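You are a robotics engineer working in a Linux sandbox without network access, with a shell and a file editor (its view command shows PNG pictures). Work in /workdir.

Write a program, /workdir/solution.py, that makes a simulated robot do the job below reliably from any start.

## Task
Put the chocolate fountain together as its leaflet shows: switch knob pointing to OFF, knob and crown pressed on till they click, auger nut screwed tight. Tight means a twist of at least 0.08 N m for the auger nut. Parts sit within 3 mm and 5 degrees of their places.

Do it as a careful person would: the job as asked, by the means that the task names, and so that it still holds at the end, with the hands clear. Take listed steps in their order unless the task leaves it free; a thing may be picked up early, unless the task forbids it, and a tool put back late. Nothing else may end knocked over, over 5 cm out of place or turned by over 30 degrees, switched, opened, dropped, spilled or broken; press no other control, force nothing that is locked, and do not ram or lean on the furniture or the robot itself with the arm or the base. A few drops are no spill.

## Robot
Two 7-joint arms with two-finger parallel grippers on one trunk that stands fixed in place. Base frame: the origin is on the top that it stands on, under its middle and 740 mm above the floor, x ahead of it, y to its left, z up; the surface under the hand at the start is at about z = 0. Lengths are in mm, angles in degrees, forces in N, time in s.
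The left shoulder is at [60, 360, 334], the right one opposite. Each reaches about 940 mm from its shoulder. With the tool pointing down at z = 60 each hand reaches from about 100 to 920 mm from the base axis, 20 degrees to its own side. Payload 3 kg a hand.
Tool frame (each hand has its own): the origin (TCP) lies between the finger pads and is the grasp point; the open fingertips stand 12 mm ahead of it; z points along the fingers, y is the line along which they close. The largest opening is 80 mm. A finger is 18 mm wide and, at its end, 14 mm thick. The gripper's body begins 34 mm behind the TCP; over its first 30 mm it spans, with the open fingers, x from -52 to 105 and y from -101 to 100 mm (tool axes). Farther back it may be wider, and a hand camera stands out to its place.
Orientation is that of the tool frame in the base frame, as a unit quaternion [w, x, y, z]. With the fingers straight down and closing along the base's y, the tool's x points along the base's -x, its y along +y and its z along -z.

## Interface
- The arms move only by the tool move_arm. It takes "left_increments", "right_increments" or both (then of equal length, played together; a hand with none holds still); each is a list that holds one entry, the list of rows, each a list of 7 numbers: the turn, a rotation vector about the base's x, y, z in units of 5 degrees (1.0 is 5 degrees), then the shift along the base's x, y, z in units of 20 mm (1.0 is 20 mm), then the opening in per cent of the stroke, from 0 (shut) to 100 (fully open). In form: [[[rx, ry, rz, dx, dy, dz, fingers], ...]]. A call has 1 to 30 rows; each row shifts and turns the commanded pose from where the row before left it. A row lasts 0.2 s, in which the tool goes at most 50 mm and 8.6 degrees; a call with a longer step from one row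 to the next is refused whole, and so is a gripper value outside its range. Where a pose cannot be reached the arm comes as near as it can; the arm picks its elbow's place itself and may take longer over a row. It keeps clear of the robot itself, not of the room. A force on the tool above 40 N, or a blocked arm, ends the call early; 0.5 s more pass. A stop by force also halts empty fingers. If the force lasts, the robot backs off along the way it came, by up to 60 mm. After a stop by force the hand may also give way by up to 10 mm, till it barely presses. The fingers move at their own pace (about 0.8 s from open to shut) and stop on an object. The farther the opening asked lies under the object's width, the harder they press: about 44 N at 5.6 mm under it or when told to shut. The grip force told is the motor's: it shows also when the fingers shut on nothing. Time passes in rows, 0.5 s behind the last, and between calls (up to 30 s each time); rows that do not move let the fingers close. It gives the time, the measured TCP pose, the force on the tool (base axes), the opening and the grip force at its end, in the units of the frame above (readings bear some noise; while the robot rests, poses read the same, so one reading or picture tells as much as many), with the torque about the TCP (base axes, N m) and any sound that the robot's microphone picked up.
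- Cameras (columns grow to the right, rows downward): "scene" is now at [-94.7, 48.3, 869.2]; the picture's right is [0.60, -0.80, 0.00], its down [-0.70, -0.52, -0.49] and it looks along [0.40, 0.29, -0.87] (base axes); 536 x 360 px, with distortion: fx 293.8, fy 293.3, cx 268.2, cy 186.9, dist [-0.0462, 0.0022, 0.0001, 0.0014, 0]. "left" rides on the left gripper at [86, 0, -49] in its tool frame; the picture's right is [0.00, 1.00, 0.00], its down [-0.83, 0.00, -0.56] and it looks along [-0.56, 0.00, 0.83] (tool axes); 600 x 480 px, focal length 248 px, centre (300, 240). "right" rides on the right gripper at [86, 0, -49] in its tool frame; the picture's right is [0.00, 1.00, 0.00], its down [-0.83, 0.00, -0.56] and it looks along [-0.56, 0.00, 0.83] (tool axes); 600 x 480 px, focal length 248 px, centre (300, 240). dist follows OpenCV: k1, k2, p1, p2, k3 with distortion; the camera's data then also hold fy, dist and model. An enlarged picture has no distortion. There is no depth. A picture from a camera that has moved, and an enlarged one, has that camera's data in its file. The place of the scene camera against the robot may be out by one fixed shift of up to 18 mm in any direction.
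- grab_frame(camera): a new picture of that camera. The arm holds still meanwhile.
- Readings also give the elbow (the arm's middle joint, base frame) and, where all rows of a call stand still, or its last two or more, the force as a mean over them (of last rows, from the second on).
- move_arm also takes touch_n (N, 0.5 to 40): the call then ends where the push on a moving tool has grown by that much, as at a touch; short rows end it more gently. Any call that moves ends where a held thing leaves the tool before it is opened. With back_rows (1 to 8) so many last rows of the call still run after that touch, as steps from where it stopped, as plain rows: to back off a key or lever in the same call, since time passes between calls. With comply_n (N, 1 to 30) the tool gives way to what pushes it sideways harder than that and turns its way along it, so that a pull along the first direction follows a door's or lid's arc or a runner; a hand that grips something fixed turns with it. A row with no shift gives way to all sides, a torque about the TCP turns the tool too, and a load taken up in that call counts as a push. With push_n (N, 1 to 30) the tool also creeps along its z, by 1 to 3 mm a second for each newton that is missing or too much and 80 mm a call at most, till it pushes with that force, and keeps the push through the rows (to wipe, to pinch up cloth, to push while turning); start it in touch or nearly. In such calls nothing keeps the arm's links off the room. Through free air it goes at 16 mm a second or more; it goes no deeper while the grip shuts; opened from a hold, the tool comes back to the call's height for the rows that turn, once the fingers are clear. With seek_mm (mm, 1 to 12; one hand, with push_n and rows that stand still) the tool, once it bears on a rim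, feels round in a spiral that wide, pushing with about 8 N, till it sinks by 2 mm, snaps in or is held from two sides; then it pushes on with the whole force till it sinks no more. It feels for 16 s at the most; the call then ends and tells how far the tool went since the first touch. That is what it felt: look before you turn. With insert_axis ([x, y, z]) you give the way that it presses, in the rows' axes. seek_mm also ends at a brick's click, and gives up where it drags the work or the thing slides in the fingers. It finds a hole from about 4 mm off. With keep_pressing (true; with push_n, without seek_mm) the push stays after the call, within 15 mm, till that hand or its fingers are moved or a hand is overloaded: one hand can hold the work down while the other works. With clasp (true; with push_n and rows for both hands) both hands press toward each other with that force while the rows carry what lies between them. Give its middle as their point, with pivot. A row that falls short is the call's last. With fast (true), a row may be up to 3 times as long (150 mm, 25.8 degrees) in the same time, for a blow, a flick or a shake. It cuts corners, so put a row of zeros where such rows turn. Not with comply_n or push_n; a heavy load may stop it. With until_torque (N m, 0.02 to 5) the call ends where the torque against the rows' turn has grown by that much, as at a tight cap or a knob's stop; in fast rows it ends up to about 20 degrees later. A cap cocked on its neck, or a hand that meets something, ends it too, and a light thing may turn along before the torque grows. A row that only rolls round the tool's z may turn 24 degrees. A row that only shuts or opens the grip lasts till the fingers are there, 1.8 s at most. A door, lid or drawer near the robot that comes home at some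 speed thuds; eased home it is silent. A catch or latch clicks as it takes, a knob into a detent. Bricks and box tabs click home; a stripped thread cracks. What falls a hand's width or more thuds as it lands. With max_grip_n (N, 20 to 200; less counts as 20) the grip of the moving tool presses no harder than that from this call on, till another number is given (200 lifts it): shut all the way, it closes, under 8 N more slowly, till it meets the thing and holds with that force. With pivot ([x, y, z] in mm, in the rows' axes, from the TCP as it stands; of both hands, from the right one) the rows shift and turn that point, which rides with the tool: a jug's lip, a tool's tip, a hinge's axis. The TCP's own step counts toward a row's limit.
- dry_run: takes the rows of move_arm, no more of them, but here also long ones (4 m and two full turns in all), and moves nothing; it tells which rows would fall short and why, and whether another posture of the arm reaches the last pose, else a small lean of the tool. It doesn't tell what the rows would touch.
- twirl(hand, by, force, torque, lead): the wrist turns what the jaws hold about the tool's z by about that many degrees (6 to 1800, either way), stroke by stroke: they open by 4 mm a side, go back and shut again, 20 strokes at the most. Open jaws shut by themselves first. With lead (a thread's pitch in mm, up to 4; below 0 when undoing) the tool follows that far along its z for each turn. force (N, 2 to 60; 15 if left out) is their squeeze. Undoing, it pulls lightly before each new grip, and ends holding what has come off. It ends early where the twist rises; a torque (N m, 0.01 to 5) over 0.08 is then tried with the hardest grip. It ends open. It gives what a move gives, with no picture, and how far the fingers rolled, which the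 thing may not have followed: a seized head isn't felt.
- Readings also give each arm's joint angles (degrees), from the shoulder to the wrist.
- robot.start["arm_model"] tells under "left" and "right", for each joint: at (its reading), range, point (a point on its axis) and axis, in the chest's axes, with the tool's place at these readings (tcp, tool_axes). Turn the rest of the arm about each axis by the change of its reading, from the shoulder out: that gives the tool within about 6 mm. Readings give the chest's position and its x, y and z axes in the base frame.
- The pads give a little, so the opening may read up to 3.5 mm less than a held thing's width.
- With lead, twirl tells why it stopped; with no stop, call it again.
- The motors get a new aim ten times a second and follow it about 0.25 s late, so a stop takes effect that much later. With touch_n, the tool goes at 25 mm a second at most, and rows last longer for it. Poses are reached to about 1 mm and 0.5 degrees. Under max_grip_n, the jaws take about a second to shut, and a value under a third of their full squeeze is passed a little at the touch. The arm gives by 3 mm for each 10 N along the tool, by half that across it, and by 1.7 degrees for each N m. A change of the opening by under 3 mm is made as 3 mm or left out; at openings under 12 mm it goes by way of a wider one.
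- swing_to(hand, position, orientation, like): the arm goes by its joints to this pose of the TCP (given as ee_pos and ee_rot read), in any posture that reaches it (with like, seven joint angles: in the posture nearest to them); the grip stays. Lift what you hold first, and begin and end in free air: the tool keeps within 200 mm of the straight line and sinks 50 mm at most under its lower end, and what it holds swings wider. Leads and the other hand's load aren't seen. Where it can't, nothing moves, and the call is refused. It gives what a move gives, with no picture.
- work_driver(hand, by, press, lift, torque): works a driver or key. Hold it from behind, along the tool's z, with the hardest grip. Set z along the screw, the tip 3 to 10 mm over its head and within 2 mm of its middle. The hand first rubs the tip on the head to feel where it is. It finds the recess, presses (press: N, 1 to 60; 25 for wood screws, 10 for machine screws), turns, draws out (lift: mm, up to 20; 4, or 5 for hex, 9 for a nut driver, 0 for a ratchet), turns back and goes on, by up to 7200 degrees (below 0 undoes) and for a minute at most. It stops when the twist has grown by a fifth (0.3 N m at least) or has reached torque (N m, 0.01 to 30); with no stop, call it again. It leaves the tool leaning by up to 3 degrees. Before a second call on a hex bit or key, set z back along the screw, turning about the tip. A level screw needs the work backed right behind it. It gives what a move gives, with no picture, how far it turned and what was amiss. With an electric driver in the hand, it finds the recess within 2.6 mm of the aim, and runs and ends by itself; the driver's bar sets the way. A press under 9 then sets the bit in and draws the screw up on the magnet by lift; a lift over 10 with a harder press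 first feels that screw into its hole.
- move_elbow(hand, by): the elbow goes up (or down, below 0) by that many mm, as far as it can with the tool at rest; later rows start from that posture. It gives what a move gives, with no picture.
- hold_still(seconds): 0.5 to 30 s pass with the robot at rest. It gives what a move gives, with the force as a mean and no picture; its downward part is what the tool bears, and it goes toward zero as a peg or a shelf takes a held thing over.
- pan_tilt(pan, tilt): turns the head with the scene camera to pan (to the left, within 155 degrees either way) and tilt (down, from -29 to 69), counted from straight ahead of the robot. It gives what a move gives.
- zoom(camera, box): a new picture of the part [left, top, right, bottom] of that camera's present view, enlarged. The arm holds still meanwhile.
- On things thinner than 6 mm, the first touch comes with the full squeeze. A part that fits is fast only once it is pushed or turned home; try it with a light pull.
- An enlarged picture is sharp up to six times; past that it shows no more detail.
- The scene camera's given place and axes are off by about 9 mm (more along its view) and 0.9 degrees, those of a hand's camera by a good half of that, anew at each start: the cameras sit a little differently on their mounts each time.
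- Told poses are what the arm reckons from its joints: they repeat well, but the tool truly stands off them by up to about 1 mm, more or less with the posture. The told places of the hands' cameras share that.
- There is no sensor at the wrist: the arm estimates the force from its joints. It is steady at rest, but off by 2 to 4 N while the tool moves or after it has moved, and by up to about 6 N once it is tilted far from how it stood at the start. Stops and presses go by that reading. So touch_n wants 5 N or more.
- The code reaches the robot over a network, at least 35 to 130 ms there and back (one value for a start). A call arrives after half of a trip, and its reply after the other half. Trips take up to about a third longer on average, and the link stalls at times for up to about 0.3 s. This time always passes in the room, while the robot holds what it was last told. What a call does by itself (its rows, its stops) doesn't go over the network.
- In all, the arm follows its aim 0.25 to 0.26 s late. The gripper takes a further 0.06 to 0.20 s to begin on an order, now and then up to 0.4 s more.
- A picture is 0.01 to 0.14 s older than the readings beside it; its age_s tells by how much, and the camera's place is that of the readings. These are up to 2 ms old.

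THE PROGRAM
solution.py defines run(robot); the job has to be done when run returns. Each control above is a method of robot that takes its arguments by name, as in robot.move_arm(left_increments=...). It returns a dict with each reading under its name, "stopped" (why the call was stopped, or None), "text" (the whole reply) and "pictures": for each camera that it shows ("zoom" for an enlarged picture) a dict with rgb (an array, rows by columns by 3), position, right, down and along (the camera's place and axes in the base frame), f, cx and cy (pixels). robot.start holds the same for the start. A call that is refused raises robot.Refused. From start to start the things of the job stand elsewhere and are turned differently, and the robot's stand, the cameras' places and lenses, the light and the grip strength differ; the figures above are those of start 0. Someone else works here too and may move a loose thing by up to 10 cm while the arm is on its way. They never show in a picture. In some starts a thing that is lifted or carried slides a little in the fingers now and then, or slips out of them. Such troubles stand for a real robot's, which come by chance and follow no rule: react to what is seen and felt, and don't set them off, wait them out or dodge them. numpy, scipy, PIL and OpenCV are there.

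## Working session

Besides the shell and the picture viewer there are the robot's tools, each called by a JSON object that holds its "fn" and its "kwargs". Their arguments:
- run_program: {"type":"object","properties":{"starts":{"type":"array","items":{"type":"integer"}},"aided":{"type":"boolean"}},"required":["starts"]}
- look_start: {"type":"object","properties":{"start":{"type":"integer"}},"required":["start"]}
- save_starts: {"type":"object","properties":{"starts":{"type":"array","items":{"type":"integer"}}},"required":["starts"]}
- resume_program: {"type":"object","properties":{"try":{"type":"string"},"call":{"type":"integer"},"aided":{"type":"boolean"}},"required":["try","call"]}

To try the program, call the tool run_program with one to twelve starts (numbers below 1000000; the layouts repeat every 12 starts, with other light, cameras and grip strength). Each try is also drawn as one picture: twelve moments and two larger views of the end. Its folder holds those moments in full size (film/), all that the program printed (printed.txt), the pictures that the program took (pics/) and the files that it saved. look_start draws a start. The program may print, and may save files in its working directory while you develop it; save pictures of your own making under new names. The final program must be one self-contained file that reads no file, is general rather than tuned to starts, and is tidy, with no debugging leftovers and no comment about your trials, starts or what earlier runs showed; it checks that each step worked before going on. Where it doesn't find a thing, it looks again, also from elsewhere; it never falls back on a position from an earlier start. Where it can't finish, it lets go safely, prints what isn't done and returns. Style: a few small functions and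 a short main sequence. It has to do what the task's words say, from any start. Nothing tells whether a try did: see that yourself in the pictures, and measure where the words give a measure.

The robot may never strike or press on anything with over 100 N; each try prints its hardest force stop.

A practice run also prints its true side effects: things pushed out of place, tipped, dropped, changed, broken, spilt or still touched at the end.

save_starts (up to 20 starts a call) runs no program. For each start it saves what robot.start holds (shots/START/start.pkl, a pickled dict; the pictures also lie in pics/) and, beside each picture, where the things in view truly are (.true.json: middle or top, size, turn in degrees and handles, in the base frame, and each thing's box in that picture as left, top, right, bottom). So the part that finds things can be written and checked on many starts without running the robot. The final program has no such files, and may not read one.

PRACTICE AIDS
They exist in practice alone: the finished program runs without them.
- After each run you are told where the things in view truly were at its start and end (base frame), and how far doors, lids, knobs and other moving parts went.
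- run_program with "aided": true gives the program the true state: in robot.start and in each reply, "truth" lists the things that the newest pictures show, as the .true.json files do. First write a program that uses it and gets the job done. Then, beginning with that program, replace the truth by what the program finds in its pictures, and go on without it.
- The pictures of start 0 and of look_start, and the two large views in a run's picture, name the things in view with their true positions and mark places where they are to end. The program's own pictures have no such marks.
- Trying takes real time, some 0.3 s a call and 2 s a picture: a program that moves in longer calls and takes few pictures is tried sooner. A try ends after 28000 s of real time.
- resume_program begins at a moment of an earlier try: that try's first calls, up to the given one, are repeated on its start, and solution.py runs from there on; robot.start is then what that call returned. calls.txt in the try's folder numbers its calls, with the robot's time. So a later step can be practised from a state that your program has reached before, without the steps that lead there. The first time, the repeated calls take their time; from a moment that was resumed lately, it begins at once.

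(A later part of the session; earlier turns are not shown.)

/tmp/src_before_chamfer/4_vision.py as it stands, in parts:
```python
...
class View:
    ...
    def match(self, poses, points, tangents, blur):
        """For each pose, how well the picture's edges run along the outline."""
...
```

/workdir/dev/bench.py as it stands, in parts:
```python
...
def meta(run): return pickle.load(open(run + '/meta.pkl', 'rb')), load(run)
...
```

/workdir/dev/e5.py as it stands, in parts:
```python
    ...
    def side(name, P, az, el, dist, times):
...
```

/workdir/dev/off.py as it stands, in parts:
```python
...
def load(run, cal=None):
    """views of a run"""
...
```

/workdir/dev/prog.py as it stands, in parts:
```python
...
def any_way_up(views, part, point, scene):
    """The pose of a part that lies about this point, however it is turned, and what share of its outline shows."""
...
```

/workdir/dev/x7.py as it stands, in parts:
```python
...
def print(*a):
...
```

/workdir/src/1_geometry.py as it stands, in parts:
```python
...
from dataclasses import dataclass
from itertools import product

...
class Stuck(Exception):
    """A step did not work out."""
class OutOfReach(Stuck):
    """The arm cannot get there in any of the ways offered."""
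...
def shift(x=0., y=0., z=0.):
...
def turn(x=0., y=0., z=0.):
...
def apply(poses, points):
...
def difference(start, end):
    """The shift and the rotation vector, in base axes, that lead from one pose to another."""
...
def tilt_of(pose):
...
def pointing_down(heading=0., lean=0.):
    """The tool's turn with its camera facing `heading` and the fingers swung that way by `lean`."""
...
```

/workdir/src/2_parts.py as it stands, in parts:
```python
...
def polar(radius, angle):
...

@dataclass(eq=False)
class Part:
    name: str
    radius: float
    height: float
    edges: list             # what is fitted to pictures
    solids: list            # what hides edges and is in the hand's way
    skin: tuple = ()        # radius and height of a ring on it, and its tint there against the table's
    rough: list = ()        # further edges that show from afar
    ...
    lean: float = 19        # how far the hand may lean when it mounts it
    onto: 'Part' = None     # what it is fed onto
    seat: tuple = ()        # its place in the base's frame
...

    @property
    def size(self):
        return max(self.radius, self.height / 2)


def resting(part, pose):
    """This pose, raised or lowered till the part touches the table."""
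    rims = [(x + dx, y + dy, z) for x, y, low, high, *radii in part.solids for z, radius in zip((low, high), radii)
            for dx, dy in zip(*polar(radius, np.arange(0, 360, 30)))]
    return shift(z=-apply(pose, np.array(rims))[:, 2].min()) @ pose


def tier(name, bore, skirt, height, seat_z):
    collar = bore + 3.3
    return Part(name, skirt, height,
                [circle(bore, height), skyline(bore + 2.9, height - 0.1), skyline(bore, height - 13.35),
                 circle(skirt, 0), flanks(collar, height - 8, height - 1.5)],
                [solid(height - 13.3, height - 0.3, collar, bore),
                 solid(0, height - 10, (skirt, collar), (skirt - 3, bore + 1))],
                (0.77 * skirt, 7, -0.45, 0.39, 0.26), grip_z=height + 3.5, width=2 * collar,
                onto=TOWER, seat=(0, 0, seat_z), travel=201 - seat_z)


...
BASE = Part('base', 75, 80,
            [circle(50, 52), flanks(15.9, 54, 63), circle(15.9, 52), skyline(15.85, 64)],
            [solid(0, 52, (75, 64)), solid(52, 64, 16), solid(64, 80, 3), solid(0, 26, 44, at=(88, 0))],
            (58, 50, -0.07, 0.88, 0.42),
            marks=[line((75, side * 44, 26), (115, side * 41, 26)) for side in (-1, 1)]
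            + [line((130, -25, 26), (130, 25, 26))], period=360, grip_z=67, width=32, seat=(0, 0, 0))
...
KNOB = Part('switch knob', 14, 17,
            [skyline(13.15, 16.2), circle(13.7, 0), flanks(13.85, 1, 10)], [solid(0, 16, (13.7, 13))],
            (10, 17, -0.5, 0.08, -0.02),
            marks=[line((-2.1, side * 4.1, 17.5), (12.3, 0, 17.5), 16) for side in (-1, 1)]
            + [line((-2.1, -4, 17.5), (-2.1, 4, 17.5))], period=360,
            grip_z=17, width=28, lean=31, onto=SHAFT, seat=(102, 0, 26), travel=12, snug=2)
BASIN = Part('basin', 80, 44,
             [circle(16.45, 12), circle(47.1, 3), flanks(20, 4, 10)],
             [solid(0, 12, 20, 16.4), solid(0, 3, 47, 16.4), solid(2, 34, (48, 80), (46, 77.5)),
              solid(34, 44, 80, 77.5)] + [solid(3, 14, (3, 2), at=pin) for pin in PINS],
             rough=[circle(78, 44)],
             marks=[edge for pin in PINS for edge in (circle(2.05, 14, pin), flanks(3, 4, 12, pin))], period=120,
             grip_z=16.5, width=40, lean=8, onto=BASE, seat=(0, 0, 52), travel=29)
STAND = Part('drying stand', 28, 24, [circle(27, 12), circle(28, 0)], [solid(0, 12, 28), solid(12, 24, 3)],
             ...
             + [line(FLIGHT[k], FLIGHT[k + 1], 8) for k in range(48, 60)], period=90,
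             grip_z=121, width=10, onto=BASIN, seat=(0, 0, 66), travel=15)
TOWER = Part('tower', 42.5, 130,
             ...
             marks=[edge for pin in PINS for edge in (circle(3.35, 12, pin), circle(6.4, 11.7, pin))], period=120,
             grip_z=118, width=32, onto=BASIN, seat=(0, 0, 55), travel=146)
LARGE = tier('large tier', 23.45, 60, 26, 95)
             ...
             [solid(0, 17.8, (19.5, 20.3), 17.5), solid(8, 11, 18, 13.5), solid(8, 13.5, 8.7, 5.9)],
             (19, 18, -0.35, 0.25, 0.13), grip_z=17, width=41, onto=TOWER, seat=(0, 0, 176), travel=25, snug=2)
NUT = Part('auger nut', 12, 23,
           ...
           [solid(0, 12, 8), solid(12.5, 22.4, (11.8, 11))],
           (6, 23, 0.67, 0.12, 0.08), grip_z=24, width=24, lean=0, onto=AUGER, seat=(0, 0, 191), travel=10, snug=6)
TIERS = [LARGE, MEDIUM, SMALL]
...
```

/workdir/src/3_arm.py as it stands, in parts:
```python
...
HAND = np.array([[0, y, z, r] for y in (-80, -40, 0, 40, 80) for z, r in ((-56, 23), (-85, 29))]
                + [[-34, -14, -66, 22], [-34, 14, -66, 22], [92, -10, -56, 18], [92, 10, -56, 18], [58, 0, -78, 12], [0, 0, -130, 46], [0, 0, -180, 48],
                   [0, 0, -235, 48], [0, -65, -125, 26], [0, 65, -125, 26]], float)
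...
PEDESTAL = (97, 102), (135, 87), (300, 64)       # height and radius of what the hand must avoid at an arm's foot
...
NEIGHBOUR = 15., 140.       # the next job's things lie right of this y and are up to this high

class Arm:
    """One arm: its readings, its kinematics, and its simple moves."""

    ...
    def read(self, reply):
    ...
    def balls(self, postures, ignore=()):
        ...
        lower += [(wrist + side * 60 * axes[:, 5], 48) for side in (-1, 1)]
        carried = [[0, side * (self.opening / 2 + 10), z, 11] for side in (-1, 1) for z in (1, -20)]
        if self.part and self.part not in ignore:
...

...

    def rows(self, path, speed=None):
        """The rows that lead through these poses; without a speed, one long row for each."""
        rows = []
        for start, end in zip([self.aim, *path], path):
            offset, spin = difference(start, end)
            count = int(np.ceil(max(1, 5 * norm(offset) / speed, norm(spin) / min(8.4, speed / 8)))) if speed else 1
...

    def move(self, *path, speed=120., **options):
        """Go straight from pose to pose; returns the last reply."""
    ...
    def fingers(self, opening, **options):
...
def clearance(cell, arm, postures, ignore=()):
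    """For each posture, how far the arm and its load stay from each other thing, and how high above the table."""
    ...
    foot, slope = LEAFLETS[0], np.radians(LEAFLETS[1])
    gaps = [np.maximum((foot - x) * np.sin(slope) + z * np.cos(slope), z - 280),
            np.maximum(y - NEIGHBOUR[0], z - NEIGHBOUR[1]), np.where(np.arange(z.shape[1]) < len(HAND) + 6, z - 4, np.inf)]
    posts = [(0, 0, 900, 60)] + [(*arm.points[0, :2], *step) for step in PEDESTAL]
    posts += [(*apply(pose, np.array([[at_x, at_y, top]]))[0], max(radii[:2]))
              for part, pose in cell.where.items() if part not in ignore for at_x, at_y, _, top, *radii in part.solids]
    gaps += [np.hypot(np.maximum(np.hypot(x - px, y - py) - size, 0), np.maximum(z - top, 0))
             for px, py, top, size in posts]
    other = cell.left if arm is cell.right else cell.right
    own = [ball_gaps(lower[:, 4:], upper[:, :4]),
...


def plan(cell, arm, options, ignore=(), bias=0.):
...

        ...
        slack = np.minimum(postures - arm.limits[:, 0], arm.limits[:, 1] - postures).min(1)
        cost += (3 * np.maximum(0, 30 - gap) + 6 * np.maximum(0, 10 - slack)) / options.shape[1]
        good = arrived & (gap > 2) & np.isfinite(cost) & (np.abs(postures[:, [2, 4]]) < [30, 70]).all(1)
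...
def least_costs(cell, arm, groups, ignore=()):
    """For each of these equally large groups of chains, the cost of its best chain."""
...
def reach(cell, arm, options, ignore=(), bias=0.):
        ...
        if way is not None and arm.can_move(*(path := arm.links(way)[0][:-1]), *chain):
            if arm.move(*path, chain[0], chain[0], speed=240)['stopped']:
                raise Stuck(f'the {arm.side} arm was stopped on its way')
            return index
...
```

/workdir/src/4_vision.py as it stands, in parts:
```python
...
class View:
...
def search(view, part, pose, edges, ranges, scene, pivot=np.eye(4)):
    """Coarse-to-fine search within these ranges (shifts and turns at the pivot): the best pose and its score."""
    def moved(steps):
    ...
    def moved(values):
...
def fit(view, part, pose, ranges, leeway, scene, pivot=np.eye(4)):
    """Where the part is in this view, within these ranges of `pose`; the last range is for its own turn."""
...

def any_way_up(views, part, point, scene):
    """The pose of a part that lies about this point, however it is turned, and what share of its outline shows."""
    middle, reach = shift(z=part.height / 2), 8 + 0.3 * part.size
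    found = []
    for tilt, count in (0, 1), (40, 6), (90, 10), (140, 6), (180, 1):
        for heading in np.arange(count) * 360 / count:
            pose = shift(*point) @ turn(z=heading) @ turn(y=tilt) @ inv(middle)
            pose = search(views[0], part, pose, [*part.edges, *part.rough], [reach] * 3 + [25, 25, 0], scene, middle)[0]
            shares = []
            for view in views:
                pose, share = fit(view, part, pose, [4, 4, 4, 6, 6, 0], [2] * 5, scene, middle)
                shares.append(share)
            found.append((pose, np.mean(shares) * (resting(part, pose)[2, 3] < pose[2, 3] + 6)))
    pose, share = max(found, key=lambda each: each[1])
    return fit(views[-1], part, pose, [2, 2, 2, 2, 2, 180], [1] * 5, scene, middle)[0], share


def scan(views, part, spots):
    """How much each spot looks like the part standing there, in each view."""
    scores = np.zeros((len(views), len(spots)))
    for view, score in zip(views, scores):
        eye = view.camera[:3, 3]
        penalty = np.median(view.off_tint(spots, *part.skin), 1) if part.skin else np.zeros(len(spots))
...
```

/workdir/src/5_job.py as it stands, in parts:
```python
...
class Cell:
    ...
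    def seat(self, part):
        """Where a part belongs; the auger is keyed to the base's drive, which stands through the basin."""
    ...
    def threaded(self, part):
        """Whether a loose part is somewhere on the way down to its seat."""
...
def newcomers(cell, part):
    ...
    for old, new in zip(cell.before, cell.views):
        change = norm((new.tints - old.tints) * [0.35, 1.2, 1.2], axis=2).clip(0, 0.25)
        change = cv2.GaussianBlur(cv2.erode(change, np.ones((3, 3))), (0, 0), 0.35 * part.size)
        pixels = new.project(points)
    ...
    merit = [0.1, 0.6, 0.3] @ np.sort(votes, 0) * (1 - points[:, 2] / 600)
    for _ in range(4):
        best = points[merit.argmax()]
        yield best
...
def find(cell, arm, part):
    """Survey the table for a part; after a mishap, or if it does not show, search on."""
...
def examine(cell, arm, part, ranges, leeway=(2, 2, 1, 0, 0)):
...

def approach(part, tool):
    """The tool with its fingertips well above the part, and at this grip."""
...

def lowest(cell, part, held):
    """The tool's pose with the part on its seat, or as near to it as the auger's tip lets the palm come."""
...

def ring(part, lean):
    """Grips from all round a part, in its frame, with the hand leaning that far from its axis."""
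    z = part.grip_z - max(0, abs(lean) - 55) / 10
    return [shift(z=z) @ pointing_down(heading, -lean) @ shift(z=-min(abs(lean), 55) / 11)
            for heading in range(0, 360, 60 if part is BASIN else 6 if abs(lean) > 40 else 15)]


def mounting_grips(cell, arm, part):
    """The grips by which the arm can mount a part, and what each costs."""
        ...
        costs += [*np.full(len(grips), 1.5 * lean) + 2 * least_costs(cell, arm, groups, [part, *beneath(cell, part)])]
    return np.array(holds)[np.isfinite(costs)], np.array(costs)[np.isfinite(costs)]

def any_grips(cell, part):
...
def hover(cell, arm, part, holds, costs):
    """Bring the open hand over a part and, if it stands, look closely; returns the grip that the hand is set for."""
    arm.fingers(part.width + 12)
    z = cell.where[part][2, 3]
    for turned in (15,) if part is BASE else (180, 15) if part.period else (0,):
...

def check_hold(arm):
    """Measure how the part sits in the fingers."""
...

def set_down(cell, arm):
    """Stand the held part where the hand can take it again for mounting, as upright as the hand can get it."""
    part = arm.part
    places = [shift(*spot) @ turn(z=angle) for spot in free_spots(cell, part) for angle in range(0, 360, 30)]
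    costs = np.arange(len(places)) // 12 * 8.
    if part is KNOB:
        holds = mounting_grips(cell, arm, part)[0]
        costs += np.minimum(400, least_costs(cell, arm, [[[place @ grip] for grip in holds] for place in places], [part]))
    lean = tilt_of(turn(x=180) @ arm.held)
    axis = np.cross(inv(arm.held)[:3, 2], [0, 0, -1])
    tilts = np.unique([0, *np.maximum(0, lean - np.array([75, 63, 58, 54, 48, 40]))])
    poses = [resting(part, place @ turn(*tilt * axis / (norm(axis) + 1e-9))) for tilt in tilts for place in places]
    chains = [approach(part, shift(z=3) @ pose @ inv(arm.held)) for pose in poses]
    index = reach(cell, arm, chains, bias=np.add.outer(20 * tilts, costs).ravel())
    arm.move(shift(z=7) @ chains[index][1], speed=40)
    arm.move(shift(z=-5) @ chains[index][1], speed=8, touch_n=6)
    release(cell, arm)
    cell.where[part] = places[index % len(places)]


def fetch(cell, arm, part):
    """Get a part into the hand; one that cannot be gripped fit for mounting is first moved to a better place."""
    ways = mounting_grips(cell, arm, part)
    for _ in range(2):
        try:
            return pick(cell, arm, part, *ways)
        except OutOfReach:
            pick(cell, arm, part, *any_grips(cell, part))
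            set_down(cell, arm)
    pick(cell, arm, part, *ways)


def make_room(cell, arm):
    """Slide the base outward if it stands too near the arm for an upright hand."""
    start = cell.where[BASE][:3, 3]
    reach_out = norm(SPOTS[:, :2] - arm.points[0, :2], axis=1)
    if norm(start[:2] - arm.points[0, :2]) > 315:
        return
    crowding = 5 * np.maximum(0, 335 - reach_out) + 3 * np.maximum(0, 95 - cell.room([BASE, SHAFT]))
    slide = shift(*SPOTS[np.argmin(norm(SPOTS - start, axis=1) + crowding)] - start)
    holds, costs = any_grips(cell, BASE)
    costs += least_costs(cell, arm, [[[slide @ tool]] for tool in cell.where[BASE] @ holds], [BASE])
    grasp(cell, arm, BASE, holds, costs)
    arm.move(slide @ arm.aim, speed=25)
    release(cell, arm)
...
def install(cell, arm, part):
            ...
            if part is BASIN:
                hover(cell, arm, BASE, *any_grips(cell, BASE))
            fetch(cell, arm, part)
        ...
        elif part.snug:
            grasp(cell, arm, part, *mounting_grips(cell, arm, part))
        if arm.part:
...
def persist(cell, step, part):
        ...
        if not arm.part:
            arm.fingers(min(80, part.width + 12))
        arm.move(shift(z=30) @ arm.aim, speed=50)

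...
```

```bash
cd /workdir && cat > dev/rec.sh <<'E'
#!/bin/bash
# recovery digest of a run
d=$(ls -d /workdir/runs/$1* | head -1)
grep "INJECTED\|^Trouble\|any_way_up\|^TRUE\|no route\|REFUSED\|passed its limit\|Error" $d/log.txt | awk '/^TRUE/{ if (p && $0!=last) {print; last=$0}; next } {p=1; print}' | sed 's/any_way_up/AWU/; s/\[ */[/g; s/  */ /g; s/\.[0-9][0-9]*\( \|\]\|,\)/\1/g; s/Trouble: the/T:/; s/ axis \[[^]]*\]//' | uniq | cut -c1-150
E
chmod +x dev/rec.sh; for r in 60 61 62 63; do echo "== $r"; dev/rec.sh 041_start$r | head -42; done
```

```text
== 60
INJECTED drop of tower at row 8: part near [419. 489. 224.] heard None
T: tower slipped out of the fingers.
TRUE tower [429, 607, 33] [-13, 78] yaw 84 tilt 98
[214] t=309 AWU tower from [488 398 65. ] middle [528 388 82] tilt 136 share 0 (46s)
[221] t=344 AWU tower from [420. 610. 12.] middle [427 607 22] tilt 95 share 0 (45s)
T: left arm cannot reach the place.
[242] t=397 AWU tower from [487 400 65. ] middle [515 409 69] tilt 151 share 0 (27s)
[250] t=431 AWU tower from [416. 610. 12.] middle [427 607 22] tilt 94 share 0 (39s)
T: left arm cannot reach the place.
[271] t=481 AWU tower from [487 390 65. ] middle [517 391 64] tilt 162 share 0 (43s)
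[278] t=514 AWU tower from [420. 610. 12.] middle [427 607 22] tilt 95 share 0 (53s)
T: left arm cannot reach the place.
[299] t=567 AWU tower from [488 454 65. ] middle [515 429 65] tilt 167 share 0 (38s)
[306] t=598 AWU tower from [416. 610. 12.] middle [427 607 22 ] tilt 94 share 0 (47s)
T: left arm cannot reach the place.
[327] t=650 AWU tower from [487 400 65. ] middle [520 406 73] tilt 88 share 0 (42s)
[334] t=681 AWU tower from [416. 610. 12.] middle [427 607 22] tilt 94 share 0 (25s)
T: left arm cannot reach the place.
== 61
INJECTED drop of switch knob at row 7: part near [288. 566. 99.] heard None
T: switch knob slipped out of the fingers.
TRUE switch knob [205, 615, 9] [0, 17] yaw -78 tilt 0
[69] t=112 AWU switch knob from [203 614 8 ] middle [203 615 3] tilt 179 share 0 (10s)
T: fingers met something beside the switch knob.
[95] t=169 AWU switch knob from [203 614 8 ] middle [205 613 8] tilt 2 share 0 (10s)
TRUE switch knob [270, 485, 35] [26, 43] yaw -94 tilt 0
TRUE basin [385, 690, 22] [0, 44] yaw -65 tilt 0
INJECTED drop of basin at row 4: part near [372. 478. 118.] heard None
T: basin slipped out of the fingers.
TRUE basin [444, 468, 66] [1, 131] yaw -132 tilt 24
[190] t=318 AWU basin from [268 331 22. ] middle [270 331 24] tilt 4 share 0 (42s)
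T: left arm cannot reach the place.
TRUE basin [437, 617, 22] [0, 44] yaw -154 tilt 0
[215] t=371 AWU basin from [434 617 22. ] middle [437 616 21] tilt 0 share 0 (30s)
TRUE basin [372, 478, 74] [52, 96] yaw 147 tilt 0
TRUE auger [223, 688, 79] [12, 146] yaw -52 tilt 0
INJECTED drop of auger at row 6: part near [384. 515. 118.] heard thud
T: auger slipped out of the fingers.
TRUE auger [360, 569, 67] [0, 134] yaw -80 tilt 0
[283] t=489 AWU auger from [221 686 79. ] middle [205 679 74] tilt 159 share 0 (28s)
[291] t=519 AWU auger from [212. 714. 12.] middle [201 686 20] tilt 82 share 0 (27s)
[299] t=548 AWU auger from [284. 498. 12.] middle [313 483 33] tilt 95 share 0 (25s)
T: left arm cannot reach the place.
[320] t=593 AWU auger from [221 686 79. ] middle [235 670 80] tilt 28 share 0 (17s)
[328] t=622 AWU auger from [216. 714. 12.] middle [217 729 17] tilt 104 share 0 (23s)
[336] t=651 AWU auger from [244. 50. 20.] middle [224 54 18] tilt 100 share 0 (19s)
TRUE auger [360, 570, 67] [0, 134] yaw -84 tilt 0
[343] t=677 AWU auger from [284. 478. 12.] middle [310 463 14] tilt 95 share 0 (22s)
[351] t=704 AWU auger from [356. 574. 76.] middle [359 569 71 ] tilt 3 share 0 (19s)
T: auger is not in the fingers as it was gripped.
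TRUE auger [359, 655, 67] [0, 134] yaw -61 tilt 0
[383] t=764 AWU auger from [221 686 79. ] middle [203 707 105] tilt 148 share 0 (8s)
[391] t=790 AWU auger from [216. 714. 12.] middle [254 686 25] tilt 107 share 0 (14s)
[399] t=816 AWU auger from [368. 678. 12.] middle [404 657 46 ] tilt 98 share 0 (9s)
[407] t=842 AWU auger from [344. 622. 124.] middle [374 623 150] tilt 35 share 0 (14s)
[415] t=868 AWU auger from [284. 482. 12.] middle [237 461 21] tilt 106 share 0 (8s)
T: fingers did not close on the auger.
[442] t=922 AWU auger from [222 686 79. ] middle [241 692 65] tilt 36 share 0 (8s)
[450] t=950 AWU auger from [216. 714. 12.] middle [244 697 48] tilt 90 share 0 (8s)
[458] t=975 AWU auger from [368. 678. 12.] middle [362 669 15] tilt 89 share 0 (6s)
TRUE auger [316, 633, 12] [-3, 26] yaw 161 tilt 90
== 62
INJECTED drop of crown at row 4: part near [455. 413. 200.] heard None
T: crown slipped out of the fingers.
TRUE crown [467, 337, 9] [0, 18] yaw -61 tilt 0
[319] t=477 move_arm stopped=stopped in row 17 (left hand): the force on the tool passed its limit at 40 N (the readings are from after the stop) z=[4
T: left arm was stopped on its way.
[338] t=509 AWU crown from [465 338 9. ] middle [465 338 8] tilt 0 share 0 (29s)
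T: left arm cannot reach the place.
[359] t=556 AWU crown from [464 338 9. ] middle [464 337 8] tilt 0 share 0 (32s)
T: left arm cannot reach the place.
[380] t=602 AWU crown from [464 338 9. ] middle [464 337 7] tilt 0 share 0 (34s)
T: left arm cannot reach the place.
[401] t=651 AWU crown from [464 338 9. ] middle [465 337 8] tilt 0 share 0 (23s)
TRUE crown [384, 467, 185] [176, 194] yaw -32 tilt 0
TRUE auger nut [172, 499, 12] [0, 24] yaw -71 tilt 0
INJECTED drop of auger nut at row 2: part near [166. 616. 75.] heard None
T: auger nut slipped out of the fingers.
TRUE auger nut [160, 695, 11] [-8, 30] yaw -17 tilt 70
[466] t=758 AWU auger nut from [159 689 11 ] middle [159 693 11] tilt 69 share 0 (16s)
TRUE auger nut [385, 466, 203] [191, 215] yaw -10 tilt 0
== 63
T: left arm cannot reach the place.
TRUE switch knob [92, 827, 9] [0, 17] yaw -150 tilt 0
[95] t=159 AWU switch knob from [91 827 8 ] middle [91 827 8] tilt 0 share 0 (9s)
T: left arm cannot reach the place.
TRUE switch knob [64, 789, 9] [0, 17] yaw -120 tilt 0
[151] t=252 AWU switch knob from [64 790 8 ] middle [64 790 8] tilt 0 share 0 (8s)
T: left arm cannot reach the place.
TRUE switch knob [64, 789, 9] [0, 17] yaw -121 tilt 0
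[207] t=345 AWU switch knob from [64 790 8 ] middle [64 789 8] tilt 0 share 0 (24s)
T: fingers met something beside the switch knob.
TRUE switch knob [96, 829, 9] [0, 17] yaw -150 tilt 0
[253] t=427 AWU switch knob from [96 830 8 ] middle [95 830 8] tilt 0 share 0 (17s)
TRUE switch knob [283, 485, 35] [26, 43] yaw -96 tilt 0
TRUE basin [385, 690, 22] [0, 44] yaw -65 tilt 0
TRUE basin [384, 475, 74] [52, 96] yaw -97 tilt 0
TRUE auger [174, 642, 79] [12, 146] yaw -59 tilt 0
TRUE auger [385, 474, 133] [66, 200] yaw -96 tilt 0
TRUE tower [133, 739, 65] [0, 130] yaw -3 tilt 0
INJECTED drop of tower at row 7: part near [390. 588. 182.] heard thud
T: tower slipped out of the fingers.
TRUE tower [354, 643, 65] [0, 130] yaw -55 tilt 0
[393] t=623 AWU tower from [347 638 65. ] middle [347 640 64] tilt 1 share 0 (31s)
TRUE tower [393, 474, 120] [55, 185] yaw -96 tilt 0
TRUE large tier [400, 310, 13] [0, 26] yaw -90 tilt 0
INJECTED drop of large tier at row 9: part near [432. 531. 237.] heard thud
T: large tier slipped out of the fingers.
TRUE large tier [439, 594, 13] [0, 26] yaw 11 tilt 180
[456] t=731 AWU large tier from [392. 310. 12.] middle [409 292 32] tilt 174 share 0 (43s)
[463] t=763 AWU large tier from [440. 610. 12.] middle [439 595 13] tilt 180 share 0 (39s)
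T: fingers met something beside the large tier.
TRUE large tier [440, 595, 13] [0, 26] yaw 11 tilt 180
[488] t=818 AWU large tier from [396. 310. 12.] middle [414 311 37 ] tilt 147 share 0 (17s)
[495] t=845 AWU large tier from [444. 610. 12.] middle [440 595 13] tilt 180 share 0 (20s)
T: fingers met something beside the large tier.
[520] t=895 AWU large tier from [396. 310. 12.] middle [363 299 54] tilt 44 share 0 (20s)
[527] t=925 AWU large tier from [444. 610. 12.] middle [440 595 13] tilt 180 share 0 (19s)
T: fingers met something beside the large tier.
TRUE large tier [441, 596, 13] [0, 26] yaw 11 tilt 180
[552] t=977 AWU large tier from [396. 310. 12.] middle [419. 296 34] tilt 158 share 0 (12s)
[559] t=1005 AWU large tier from [444. 610. 12.] middle [441 596 13 ] tilt 180 share 0 (15s)
T: fingers met something beside the large tier.
[584] t=1059 AWU large tier from [392. 310. 12.] middle [414 303 40] tilt 152 share 0 (16s)
```

```bash
cd /workdir && cat > dev/rec.py <<'E'
"""recovery digest of runs"""
import sys, re, glob
for r in sys.argv[1:]:
  for d in sorted(glob.glob(f'/workdir/runs/{r}*')):
    print('==', d.split('/')[-1]); out = []; last = None; on = False; lines = open(d + '/log.txt').read().split('\n')
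    num = lambda s: ','.join(str(round(float(x))) for x in re.findall(r'-?\d+\.?\d*', s))
    for i, l in enumerate(lines):
        if m := re.match(r'INJECTED drop of (.*) at row.*near (\[.*\])', l): out.append(f'\nDROP {m[1]} @{num(m[2])}'); on = m[1]
        elif l.startswith('Trouble'):
            t = l[13:].replace('left arm cannot reach the place', 'REACH').replace('fingers met something beside the', 'MET').replace('is not where it was expected', 'LOST').replace('slipped out of the fingers', 'SLIP').replace('is not in the fingers as it was gripped', 'HOLD?')
            if not (on and 'SLIP' in t and out[-1].startswith('\nDROP')): out.append('T:' + t)
            on = True; last = None if 'SLIP' in t else last
        elif on and (m := re.match(r'TRUE (.*) (\[.*\]) \[.*yaw (\S+) tilt (\S+)', l)):
            s = f'TRUE {m[1].split()[0]} {num(m[2])} tilt {m[4]}'
            if not last or max(abs(a - b) for a, b in zip(map(int, num(m[2]).split(',')), last)) > 4: out.append(s); last = list(map(int, num(m[2]).split(',')))
        elif m := re.match(r'.*any_way_up.* from (\[.*?\]) middle (\[.*?\]).* tilt (\S+) share (\S+)', l):
            out.append(f'awu({num(m[2])} t{m[3]} {m[4]})' if float(m[4]) > .5 else f'-{m[4][1:]}')
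        elif 'checkpoint' in l and '_done' in l:
            if on: out.append('OK\n')
            on = False; last = None
        elif 'passed its limit' in l: out.append('40N!')
        elif 'Error' in l or 'REFUSED' in l: out.append(l[:150])
    print(' '.join(out).replace('\n \n', '\n').strip())
E
python3 dev/rec.py 041_start61 041_start64 041_start65 041_start66 041_start67
```

```text
== 041_start61
DROP switch knob @288,566,99 TRUE switch 205,615,9 tilt 0 awu(204,616,4 t179 0.90) T:MET switch knob. awu(206,613,9 t2 0.87) TRUE switch 270,485,35 tilt 0 OK
DROP basin @372,478,118 TRUE basin 444,468,66 tilt 24 awu(270,331,25 t4 0.80) T:REACH. TRUE basin 437,617,22 tilt 0 awu(437,617,21 t0 0.89) TRUE basin 372,478,74 tilt 0 OK
DROP auger @384,515,118 TRUE auger 360,569,67 tilt 0 awu(206,680,75 t159 0.53) -.42 awu(313,484,33 t95 0.78) T:REACH. awu(235,670,81 t28 0.55) -.18 awu(224,55,19 t100 0.58) awu(311,463,14 t95 0.76) awu(359,570,71 t3 0.89) T:auger HOLD?. TRUE auger 359,655,67 tilt 0 awu(203,707,105 t148 0.77) -.45 awu(405,658,46 t98 0.67) awu(375,624,150 t35 0.59) awu(238,462,21 t106 0.62) T:fingers did not close on the auger. awu(242,692,66 t36 0.57) -.30 -.47 TRUE auger 316,633,12 tilt 90 awu(356,583,131 t44 0.60) -.49 T:auger LOST. awu(166,676,54 t43 0.63) awu(317,632,12 t90 0.90) T:MET auger.
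== 041_start64
DROP large tier @381,549,238 TRUE large 391,537,109 tilt 105 -.10 awu(390,537,109 t106 0.93) T:MET large tier. TRUE large 409,525,102 tilt 116 -.17 -.29 TRUE large 379,514,116 tilt 79 awu(378,538,93 t118 0.70) TRUE large 382,534,102 tilt 117 -.50 T:REACH. -.16 awu(382,534,102 t117 0.86) T:REACH. -.15 awu(382,535,102 t117 0.89) T:REACH. -.09 awu(382,535,102 t117 0.92) T:REACH.
== 041_start65
T:tower HOLD?. TRUE tower 301,715,65 tilt 0 awu(292,711,64 t1 0.89) T:tower LOST. TRUE tower 250,722,65 tilt 0 awu(242,718,64 t0 0.88) TRUE tower 390,473,120 tilt 0 OK
DROP large tier @412,537,238 TRUE large 438,600,13 tilt 180 -.25 awu(437,600,13 t180 0.97) T:MET large tier. -.31 awu(437,599,13 t180 0.97) T:MET large tier. -.22 awu(437,600,13 t180 0.96) T:MET large tier. -.32 awu(437,600,13 t180 0.97) T:MET large tier. -.28 awu(436,600,13 t180 0.96) T:MET large tier.
== 041_start66
DROP switch knob @203,736,158 TRUE switch 172,821,9 tilt 0 awu(173,822,9 t1 0.93) TRUE switch 279,486,35 tilt 0 OK
DROP basin @388,504,114 TRUE basin 425,628,22 tilt 0 awu(426,628,21 t0 0.96) TRUE basin 381,480,74 tilt 0 OK
DROP auger @405,484,118 TRUE auger 432,662,12 tilt 90 awu(195,660,103 t149 0.72) awu(225,697,6 t91 0.69) awu(432,662,10 t90 0.93) T:MET auger. awu(199,664,108 t147 0.74) awu(219,693,17 t80 0.55) awu(433,662,11 t90 0.93) T:MET auger. awu(193,654,108 t150 0.69) -.40 awu(433,662,10 t90 0.94) T:MET auger. awu(187,662,97 t167 0.56) -.43 awu(290,64,26 t111 0.64) awu(433,662,12 t91 0.94) T:MET auger. awu(192,659,102 t171 0.66) -.47 awu(433,662,12 t91 0.93) T:MET auger.
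== 041_start67
DROP switch knob @292,654,69 TRUE switch 292,715,9 tilt 0 awu(293,715,5 t177 0.91) T:switch knob LOST. TRUE switch 164,747,9 tilt 0 awu(165,747,8 t1 0.94) TRUE switch 263,490,35 tilt 0 OK
DROP basin @373,515,114 TRUE basin 427,632,22 tilt 0 awu(428,631,22 t0 0.97) TRUE basin 365,490,74 tilt 0 OK
DROP auger @372,544,128 TRUE auger 329,604,67 tilt 0 awu(221,647,52 t22 0.67) -.29 awu(330,603,69 t1 0.91) TRUE auger 365,490,133 tilt 0 OK
DROP tower @410,517,238 TRUE tower 370,643,22 tilt 98 awu(519,413,85 t138 0.71) awu(372,650,24 t98 0.93) T:MET tower. awu(254,26,71 t171 0.68) awu(373,650,24 t98 0.94) TRUE tower 362,483,120 tilt 0 OK
DROP large tier @405,526,241 TRUE large 486,447,30 tilt 140 -.33 awu(486,446,30 t140 0.95) T:REACH. -.29 awu(487,446,30 t140 0.94) T:REACH. -.35 awu(486,446,30 t140 0.96) T:REACH. -.23 awu(487,446,30 t140 0.96) T:REACH. -.31 awu(486,446,30 t140 0.95) T:REACH.
```

```bash
cd /workdir && grep -B6 -A3 "passed its limit" runs/041_start62/log.txt | cut -c1-330; ls runs/041_start62/film; sed -n 316,321p runs/041_start62/calls.txt | cut -c1-200; python3 - <<'E'
import pickle
for r in ('041_start62','041_start67'):
    m = pickle.load(open(f'runs/{r}/meta.pkl','rb'))['meta']; T={}
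    for e in m:
        t = e['truth'] or []
        for th in (t['things'] if isinstance(t, dict) else t): T[th['name']] = th
    for n,t in T.items():
        if 'leaflet' in n or 'tray' in n or 'cloth' in n: print(n, {k:v for k,v in t.items() if k not in ('name','box')})
    break
E
```

```text
[298] t=445.7 fit#113 crown at [448.79 160.96  -0.77] yaw 0.0 tilt 0.0 moved [ 0.49 -1.52 -0.77] [0. 0. 0.] share 0.98 (0.2s)
=== checkpoint crown_held after call 302 t=452.8
[303] t=452.8 fit#114 crown HELD at [448.69 160.78  37.54] yaw 1.2 tilt 0.2 moved [-0.25  0.29 -0.95] [-0.02 -0.17  1.17] share 0.99 (0.4s)
INJECTED drop of crown at row 4: part near [455. 413. 200.] heard None
Trouble: the crown slipped out of the fingers.
TRUE crown [467.0, 337.0, 9.0] [0.0, 18.0] yaw -61.0 tilt 0
[319] t=477.4 move_arm stopped=stopped in row 17 (left hand): the force on the tool passed its limit at 40 N (the readings are from after the stop) z=[490.2, 427.9, 138.6] F=[-0.3, -0.5, -0.1] gap=80.0 {}
TRUE crown [467.0, 337.0, 9.0] [0.0, 18.0] yaw -61.0 tilt 0
   survey: {'base': [383, 467], 'crown': [465, 339]} missing []
Trouble: the left arm was stopped on its way.
00_0s.png
01_41s.png
02_68s.png
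03_109s.png
04_157s.png
05_221s.png
06_284s.png
07_393s.png
08_554s.png
09_723s.png
10_811s.png
11_977s.png
316 469.8 s move_arm
317 469.9 s grab_frame
318 473.4 s dry_run
319 477.4 s move_arm
320 478.6 s move_arm
321 479.8 s move_arm
fountain leaflet {'centre': [594.0, 567.0, 133.0], 'size': [420.0, 193.0, 265.0], 'yaw': -89.0, 'tilt': 0, 'foot_top_z': [0.0, 265.0]}
scrap tray {'centre': [255.0, 100.0, 11.0], 'size': [85.0, 95.0, 22.0], 'yaw': -90.0, 'tilt': 0, 'foot_top_z': [0.0, 22.0]}
pump leaflet {'centre': [593.0, 114.0, 133.0], 'size': [420.0, 193.0, 265.0], 'yaw': -91.0, 'tilt': 0, 'foot_top_z': [0.0, 265.0]}
feeder leaflet {'centre': [791.0, 320.0, 133.0], 'size': [420.0, 193.0, 265.0], 'yaw': 90.0, 'tilt': 0, 'foot_top_z': [0.0, 265.0]}
```

```bash
cd /workdir && python3 - <<'E'
import pickle, glob
for d in sorted(glob.glob('runs/04[01]_*')):
    m = pickle.load(open(d+'/meta.pkl','rb'))['meta']; T={}; out=[]
    for e in m:
        t = e['truth'] or []
        for th in (t['things'] if isinstance(t, dict) else t):
            n = th['name']
            if 'leaflet' in n or 'tray' in n or 'stand' in n:
                if n in T and max(abs(a-b) for a,b in zip(T[n], th['centre']))>1.5: out.append(f"[{e['n']}] {n} {T[n][:2]}->{th['centre'][:2]}")
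                T[n] = th['centre']
    if out: print(d, out)
E
ls runs/041_start62/pics | sed -n '95,112p' | tr '\n' ' '
```

```text
runs/041_start61 ['[180] fountain leaflet [589.0, 570.0]->[594.0, 570.0]', '[194] fountain leaflet [594.0, 570.0]->[604.0, 574.0]']
runs/041_start62 ['[334] pump leaflet [589.0, 140.0]->[592.0, 113.0]', '[334] fountain leaflet [590.0, 569.0]->[594.0, 567.0]']
runs/041_start66 ['[149] fountain leaflet [589.0, 570.0]->[591.0, 570.0]']
runs/041_start67 ['[209] fountain leaflet [589.0, 570.0]->[591.0, 570.0]']
213_zoom.json 213_zoom.png 217_left.json 217_left.png 220_left.json 220_left.png 223_left.json 223_left.png 228_zoom.json 228_zoom.png 233_zoom.json 233_zoom.png 237_zoom.json 237_zoom.png 239_zoom.json 239_zoom.png 244_zoom.json 244_zoom.png 
```

```bash
cd /workdir && cp -r src dev/src_041
python3 - <<'E'
def sub(path, old, new):
    s = open(path).read(); assert s.count(old) == 1, (path, old, s.count(old)); open(path, 'w').write(s.replace(old, new))
def cut(path, a, b, new):
    s = open(path).read(); i = s.index(a); j = s.index(b, i); open(path, 'w').write(s[:i] + new + s[j:])
J = 'src/5_job.py'; A = 'src/3_arm.py'; G = 'src/1_geometry.py'; V = 'src/4_vision.py'; P = 'src/2_parts.py'
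sub(G, 'from itertools', 'from functools import cached_property\nfrom itertools')
# ---- parts
sub(P, '''    onto: 'Part' = None ''', '''    handles: list = ()      # where it can be gripped once it has fallen: radius, height, width, cant of the fingers
    steady: float = 0       # from this tilt it still rights itself
    onto: 'Part' = None ''')
sub(P, '''        return max(self.radius, self.height / 2)
''', '''        return max(self.radius, self.height / 2)

    @cached_property
    def tubes(self):
        """Its solids as straight tubes, a cone in steps: x, y, bottom, top, outer and inner radius."""
        tubes = []
        for x, y, low, high, *radii in self.solids:
            levels = np.linspace([low, *radii[::2]], [high, *radii[1::2]], 2 + int(abs(radii[0] - radii[1]) / 8))
            tubes += [[x, y, a[0], b[0], max(a[1], b[1]), min(a[2], b[2])] for a, b in zip(levels, levels[1:])]
        return np.float32(tubes).T

    def distances(self, pose, points):
        """How far these points are from each of its tubes."""
        x, y, z = np.moveaxis(np.float32(apply(inv(pose), points)), -1, 0)[..., None]
        at_x, at_y, low, high, outer, inner = self.tubes
        radius = np.hypot(x - at_x, y - at_y)
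        return np.hypot(radius - radius.clip(inner, outer), z - z.clip(low, high))
''')
sub(P, '''    collar = bore + 3.3
''', '''    collar, inside = bore + 3.3, np.sqrt(bore ** 2 - 9 ** 2)
    slope = np.degrees(np.arctan2(height - 10, skirt - collar))
    handles = [(0, height - 2, 2 * collar, 0), ((skirt + inside) / 2, 8.5, skirt - inside, 0),
               (*np.add((skirt - 1.5, 0), polar(7, 180 - slope)), 3, -90 - slope)]      # collar, bore to rim, skirt
''')
sub(P, '''grip_z=height + 3.5, width=2 * collar,
''', '''grip_z=height + 3.5, width=2 * collar, handles=handles, steady=68,
''')
sub(P, "grip_z=17, width=28, lean=31, onto", "grip_z=17, width=28, lean=31, handles=[(0, 9, 28, 0)], steady=48,\n            onto")
sub(P, "grip_z=16.5, width=40, lean=8, onto", "grip_z=16.5, width=40, lean=8, handles=[(0, 13.5, 40, 0), (79, 37, 3, 0)], steady=50,\n             onto")
sub(P, "grip_z=121, width=10, onto", "grip_z=121, width=10, handles=[(0, 116, 10, 0), (0, 55, 24, 0), (0, 8, 19, 0)], steady=3,\n             onto")
sub(P, "grip_z=118, width=32, onto", "grip_z=118, width=32, handles=[(0, 116, 32, 0), (0, 66, 46, 0), (0, 40, 53, 0)], steady=12,\n             onto")
sub(P, "grip_z=17, width=41, onto", "grip_z=17, width=41, handles=[(0, 10, 41, 0)], steady=52,\n             onto")
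sub(P, "grip_z=24, width=24, lean=0, onto", "grip_z=24, width=24, lean=0, handles=[(0, 17, 24, 0), (0, 0, 16, 0)], steady=18,\n           onto")
# ---- arm
cut(A, 'HAND = ', 'EASY', '''HAND = np.array([[0, y, z, r] for y in (-80, -40, 0, 40, 80) for z, r in ((-56, 23), (-85, 29))]      # as balls
                + [[x, side * y, z, r] for side in (-1, 1) for x, y, z, r in
                   ((0, 88, -47, 14), (-34, 14, -66, 22), (92, 10, -56, 18), (0, 65, -125, 26))]
                + [[58, 0, -78, 12], [0, 0, -130, 46], [0, 0, -180, 48], [0, 0, -235, 48]], float)
''')
sub(A, "carried = [[0, side * (self.opening / 2 + 10), z, 11] for side in (-1, 1) for z in (1, -20)]",
 "carried = [[0, side * (self.opening / 2 + y), z, r] for side in (-1, 1) for y, z, r in ((8, 3, 10), (13, -20, 12))]")
cut(A, '    gaps = [np.maximum((foot', '    other = cell.left', '''    gaps = [np.maximum((foot - x) * np.sin(slope) + z * np.cos(slope), z - 280),
            np.maximum(y - NEIGHBOUR[0], z - NEIGHBOUR[1]),
            np.where(np.arange(z.shape[1]) < len(HAND) + 6, z - 4, np.inf)]        # fingers and load may touch the table
    gaps += [np.hypot(np.maximum(np.hypot(x - px, y - py) - size, 0), np.maximum(z - top, 0))
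             for px, py, top, size in [(0, 0, 900, 60)] + [(*arm.points[0, :2], *step) for step in PEDESTAL]]
    gaps += [part.distances(pose, lower[..., :3]).min(2) for part, pose in cell.where.items() if part not in ignore]
''')
sub(A, '''        rows = []
        for start, end in zip([self.aim, *path], path):
''', '''        rows = []
        for start, end, speed in zip([self.aim, *path], path, np.broadcast_to(speed, len(path))):
''')
sub(A, "def rows(self, path, speed=None):", "def rows(self, path, speed=0):")
sub(A, "cost += (3 * np.maximum(0, 30 - gap) + 6 *", "cost += (3 * np.maximum(0, 30 - gap) + 15 * np.maximum(0, 10 - gap) + 6 *")
sub(A, '''            if arm.move(*path, chain[0], chain[0], speed=240)['stopped']:
''', '''            speeds = np.clip(10 * clearance(cell, arm, np.r_[way, way[-1:]])[0].min(1), 100, 240)
            if arm.move(*path, chain[0], chain[0], speed=speeds)['stopped']:
''')
# ---- vision
cut(V, 'def any_way_up', 'def scan(', '''def any_way_up(views, part, point, scene):
    """The pose of a part that lies about this point, however it is turned, and how well it fits there."""
    def refine(pose, ranges):
        shares = []
        for view in views:
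            pose, share = fit(view, part, pose, ranges, [2] * 5, scene, middle)
            shares.append(share)
        sunk = max(0, resting(part, pose)[2, 3] - pose[2, 3] - 2)
        return np.mean(shares) - sunk / 50 - tilt_of(pose) / 3000, pose

    middle, reach = shift(z=part.height / 2), 8 + 0.3 * part.size
    found = []
    for tilt, count in (0, 1), (40, 6), (90, 10), (140, 6), (180, 1):
        for heading in np.arange(count) * 360 / count:
            pose = shift(*point) @ turn(z=heading) @ turn(y=tilt) @ inv(middle)
            pose = search(views[0], part, pose, [*part.edges, *part.rough], [reach] * 3 + [25, 25, 0], scene, middle)[0]
            found.append(refine(pose, [4, 4, 4, 6, 6, 0]))
    found = [refine(pose, [2, 2, 2, 2, 2, 180]) for _, pose in sorted(found, key=lambda each: each[0])[-4:]]
    return max(found, key=lambda each: each[0])[::-1]


''')
# ---- job
sub(J, '''        change = norm((new.tints - old.tints) * [0.35, 1.2, 1.2], axis=2).clip(0, 0.25)
''', '''        change = norm(np.array([new.tints - old.tints, new.tints]) * [0.35, 1.2, 1.2], axis=3).min(0).clip(0, 0.25)
''')
sub(J, "    for _ in range(4):\n        best = points", "    for _ in range(5):\n        best = points")
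cut(J, 'def approach(', 'def lowest(', '''def approach(part, pose, grip):
    """The tool clear of the part, above it if it stands and else drawn back, and the tool at this grip."""
    tool = pose @ grip
    if tilt_of(pose) < 5 and tilt_of(grip) > 120:
        return [shift(z=part.height - part.grip_z + 37) @ tool, tool]
    return [tool @ shift(z=-45), tool]


''')
cut(J, 'def ring(', 'def mounting_grips', '''def ring(part, lean):
    """Grips from all round a standing part, in its frame, with the hand leaning that far from its axis."""
    return [shift(z=part.grip_z) @ pointing_down(heading, -lean) @ shift(z=-lean / 11)
            for heading in range(0, 360, 60 if part is BASIN else 6 if lean > 40 else 15)]


''')
cut(J, '    return np.array(holds)[np.isfinite', 'def check_hold', '''    return Grips(np.array(holds)[np.isfinite(costs)], np.array(costs)[np.isfinite(costs)], part.width)


def moving_grips(part):
    """The grips by which a standing part may be moved."""
    leans = (0, 8) if part is BASIN else (0, 8, 19, 31, 41, 48, 55)
    holds, costs = zip(*((grip, 1.5 * lean) for lean in leans for grip in ring(part, lean)))
    return Grips(np.array(holds), np.array(costs), part.width)


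def rescuing_grips(part, pose, radius, z, width, cant):
    """The grips from above on one handle of a part that lies anyhow; those nearest to its own top cost least."""
    uphill = np.degrees(np.arctan2(pose[2, 1], pose[2, 0]))
    ways = product(uphill + np.arange(0, 360, 18), np.arange(-180, 180, 9 if radius else 7.5), (0, 180)[:1 + bool(radius)])
    tools = pose @ [turn(z=heading) @ shift(0, radius, z) @ turn(x=cant) @ pointing_down(0, lean) @ turn(z=roll)
                    @ shift(z=-3) for heading, lean, roll in ways]
    tools = tools[tools[:, 2, 2] < -0.3]
    tips = np.array(list(product((-9, 9), (-width / 2 - 20, width / 2 + 20), [12])))
    lifts = np.maximum(0, 2 - apply(tools, tips)[..., 2].min(1))
    tools[:, 2, 3] += lifts
    holds = inv(pose) @ tools
    hand = np.r_[HAND, finger_balls(width + 12)]
    free = (part.distances(np.eye(4), apply(holds, hand[:, :3])).min(2) > hand[:, 3]).all(1) & (lifts < 8)
    return Grips(holds[free], (1.5 * np.degrees(np.arccos(-holds[:, 2, 2].clip(-1, 1))) + 5 * lifts)[free], width)


def hover(cell, arm, part, grips):
    """Bring the open hand over a part and, if it stands, look closely; returns the grip that the hand is set for."""
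    arm.fingers(grips.width + 12)
    z = cell.where[part][2, 3]
    for turned in (15,) if part is BASE else (180, 15) if part.period else (0,):
        chains = [approach(part, cell.where[part], grip) for grip in grips.holds]
        grip = grips.holds[reach(cell, arm, chains, [part], grips.costs)]
        if tilt_of(cell.where[part]) > 1:
            break
        examine(cell, arm, part, [10, 10, 0, 0, 0, turned])
        cell.where[part][2, 3] = z
    return grip


def grasp(cell, arm, part, grips):
    """Grip a part in the best of these ways."""
    grip = hover(cell, arm, part, grips)
    clear, tool = approach(part, cell.where[part], grip)
    arm.move(clear)
    if arm.move(tool, speed=25, touch_n=7)['stopped']:
        if norm(difference(arm.pose, tool)[0]) > 5:
            raise Stuck(f'the fingers met something beside the {part.name}')
        arm.move(arm.aim @ shift(z=-1), speed=10)
    arm.fingers(0)
    if abs(arm.gap - grips.width + 1) > 3.5:
        raise Stuck(f'the fingers did not close on the {part.name}')
    arm.part, arm.held, arm.clicked = part, inv(arm.aim) @ cell.where[part], False


def pick(cell, arm, part, grips):
    """Grip a part and lift it free."""
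    grasp(cell, arm, part, grips)
    rise, pose = part.height - part.grip_z + 37, cell.where[part]
    if cell.threaded(part):
        rise = part.seat[2] + part.travel + 20 - pose[2, 3]
    elif BASIN in cell.mounted and norm((pose - cell.where[BASIN])[:2, 3]) < BASIN.radius + part.radius:
        rise = max(rise, BASIN.seat[2] + BASIN.height + 15 + (resting(part, pose) - pose)[2, 3])
    del cell.where[part]
    arm.move(*[shift(z=rise) @ arm.aim] * 2, speed=40)


def pick_anyhow(cell, arm, part):
    """Pick a part up by the first of its handles that the hand can get at."""
    pose = cell.where[part]
    choices = [moving_grips(part)] * int(tilt_of(pose) < 30)
    for grips in choices + [rescuing_grips(part, pose, *handle) for handle in part.handles]:
        with suppress(OutOfReach):
            return pick(cell, arm, part, grips)
    raise OutOfReach(f'the hand cannot get at the {part.name}')


''')
sub(J, '''    arm.fingers(part.width + 12)
    arm.move(approach(part, arm.aim)[0], speed=50)''', '''    arm.fingers(min(80, arm.gap + 13))
    arm.move(approach(part, arm.aim @ arm.held, inv(arm.held))[0], speed=50)''')
cut(J, 'def set_down(', 'def make_room', '''def set_down(cell, arm):
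    """Put the held part where the hand can take it better; tells whether it was stood straight.

    It is stood as upright as the hand can get it. If it would not right itself from there, it is laid on its side.
    """
    part, grip = arm.part, inv(arm.held)
    places = [shift(*spot) @ turn(z=angle) for spot in free_spots(cell, part) for angle in range(0, 360, 30)]
    axis = np.cross(grip[:3, 2], [0, 0, -1])
    tilts = 180 - tilt_of(grip) - np.array([90, 82, 75, 68, 63, 58, 54, 48, 40])
    for tilts in [0, *tilts[(tilts > 0) & (tilts < part.steady)]], [90] * (part.steady < 60):
        tipped = [resting(part, turn(*tilt * axis / (norm(axis) + 1e-9))) for tilt in tilts]
        costs = np.arange(len(places)) // 12 * 8.
        if tilts == [90] or part is KNOB:
            lying = tipped[0] if tilts == [90] else np.eye(4)
            grips = rescuing_grips(part, lying, *part.handles[0]) if tilts == [90] else mounting_grips(cell, arm, part)
            tools = lying @ grips.holds[np.argsort(grips.costs)[:12]]
            costs += least_costs(cell, arm, [[[tool] for tool in place @ tools] for place in places], [part]).clip(0, 400)
        poses = [shift(z=3) @ place @ pose for pose in tipped for place in places]
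        chains = [[shift(z=40) @ pose @ grip, *approach(part, pose, grip)[::-1]] for pose in poses]
        with suppress(OutOfReach):
            index = reach(cell, arm, chains, bias=np.add.outer(20 * np.array(tilts), costs).ravel())
            arm.move(shift(z=9) @ chains[index][1], speed=40)
            arm.move(shift(z=-6) @ chains[index][1], speed=8, touch_n=6)
            release(cell, arm)
            straight = tilt_of(poses[index]) < 15
            cell.where[part] = places[index % len(places)] if straight else poses[index]
            return straight
    raise OutOfReach(f'there is no place to put the {part.name} down')


def fetch(cell, arm, part):
    """Get a part into the hand; one that cannot be gripped fit for mounting is first put down in a better way."""
    grips = mounting_grips(cell, arm, part)
    for _ in range(4):
        with suppress(OutOfReach):
            return pick(cell, arm, part, grips)
        pick_anyhow(cell, arm, part)
        if not set_down(cell, arm):
            find(cell, arm, part)
    raise OutOfReach(f'the hand cannot get a good grip on the {part.name}')


''')
sub(J, '''    holds, costs = any_grips(cell, BASE)
    costs += least_costs(cell, arm, [[[slide @ tool]] for tool in cell.where[BASE] @ holds], [BASE])
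    grasp(cell, arm, BASE, holds, costs)
''', '''    grips = moving_grips(BASE)
    grips.costs += least_costs(cell, arm, [[[slide @ tool]] for tool in cell.where[BASE] @ grips.holds], [BASE])
    grasp(cell, arm, BASE, grips)
''')
sub(J, "hover(cell, arm, BASE, *any_grips(cell, BASE))", "hover(cell, arm, BASE, moving_grips(BASE))")
sub(J, "grasp(cell, arm, part, *mounting_grips(cell, arm, part))", "grasp(cell, arm, part, mounting_grips(cell, arm, part))")
sub(J, '''def approach(part, pose, grip):''', '''@dataclass
class Grips:
    holds: np.ndarray       # poses of the tool in the part's frame
    costs: np.ndarray
    width: float            # of the part between the fingers


def approach(part, pose, grip):''')
sub(A, "        carried = [[0, side * (self.opening / 2 + y), z, r] for side in (-1, 1) for y, z, r in ((8, 3, 10), (13, -20, 12))]", "        carried = finger_balls(self.opening)")
sub(A, '''class Arm:''', '''def finger_balls(opening):
    return [[0, side * (opening / 2 + y), z, r] for side in (-1, 1) for y, z, r in ((8, 3, 10), (13, -20, 12))]


class Arm:''')
sub(J, "arm.fingers(min(80, part.width + 12))\n        arm.move(shift(z=30)", "arm.fingers(max(arm.opening, min(80, arm.gap + 13)))\n        arm.move(shift(z=30)")
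E
dev/build.sh dev/dbg.py dev/x7.py; grep -n "approach(\|any_grips" src/*.py dev/dbg.py
```

```text
1486 solution.py
src/5_job.py:184:def approach(part, pose, grip):
src/5_job.py:259:        chains = [approach(part, cell.where[part], grip) for grip in grips.holds]
src/5_job.py:271:    clear, tool = approach(part, cell.where[part], grip)
src/5_job.py:320:    arm.move(approach(part, arm.aim @ arm.held, inv(arm.held))[0], speed=50)
src/5_job.py:354:        chains = [[shift(z=40) @ pose @ grip, *approach(part, pose, grip)[::-1]] for pose in poses]
```

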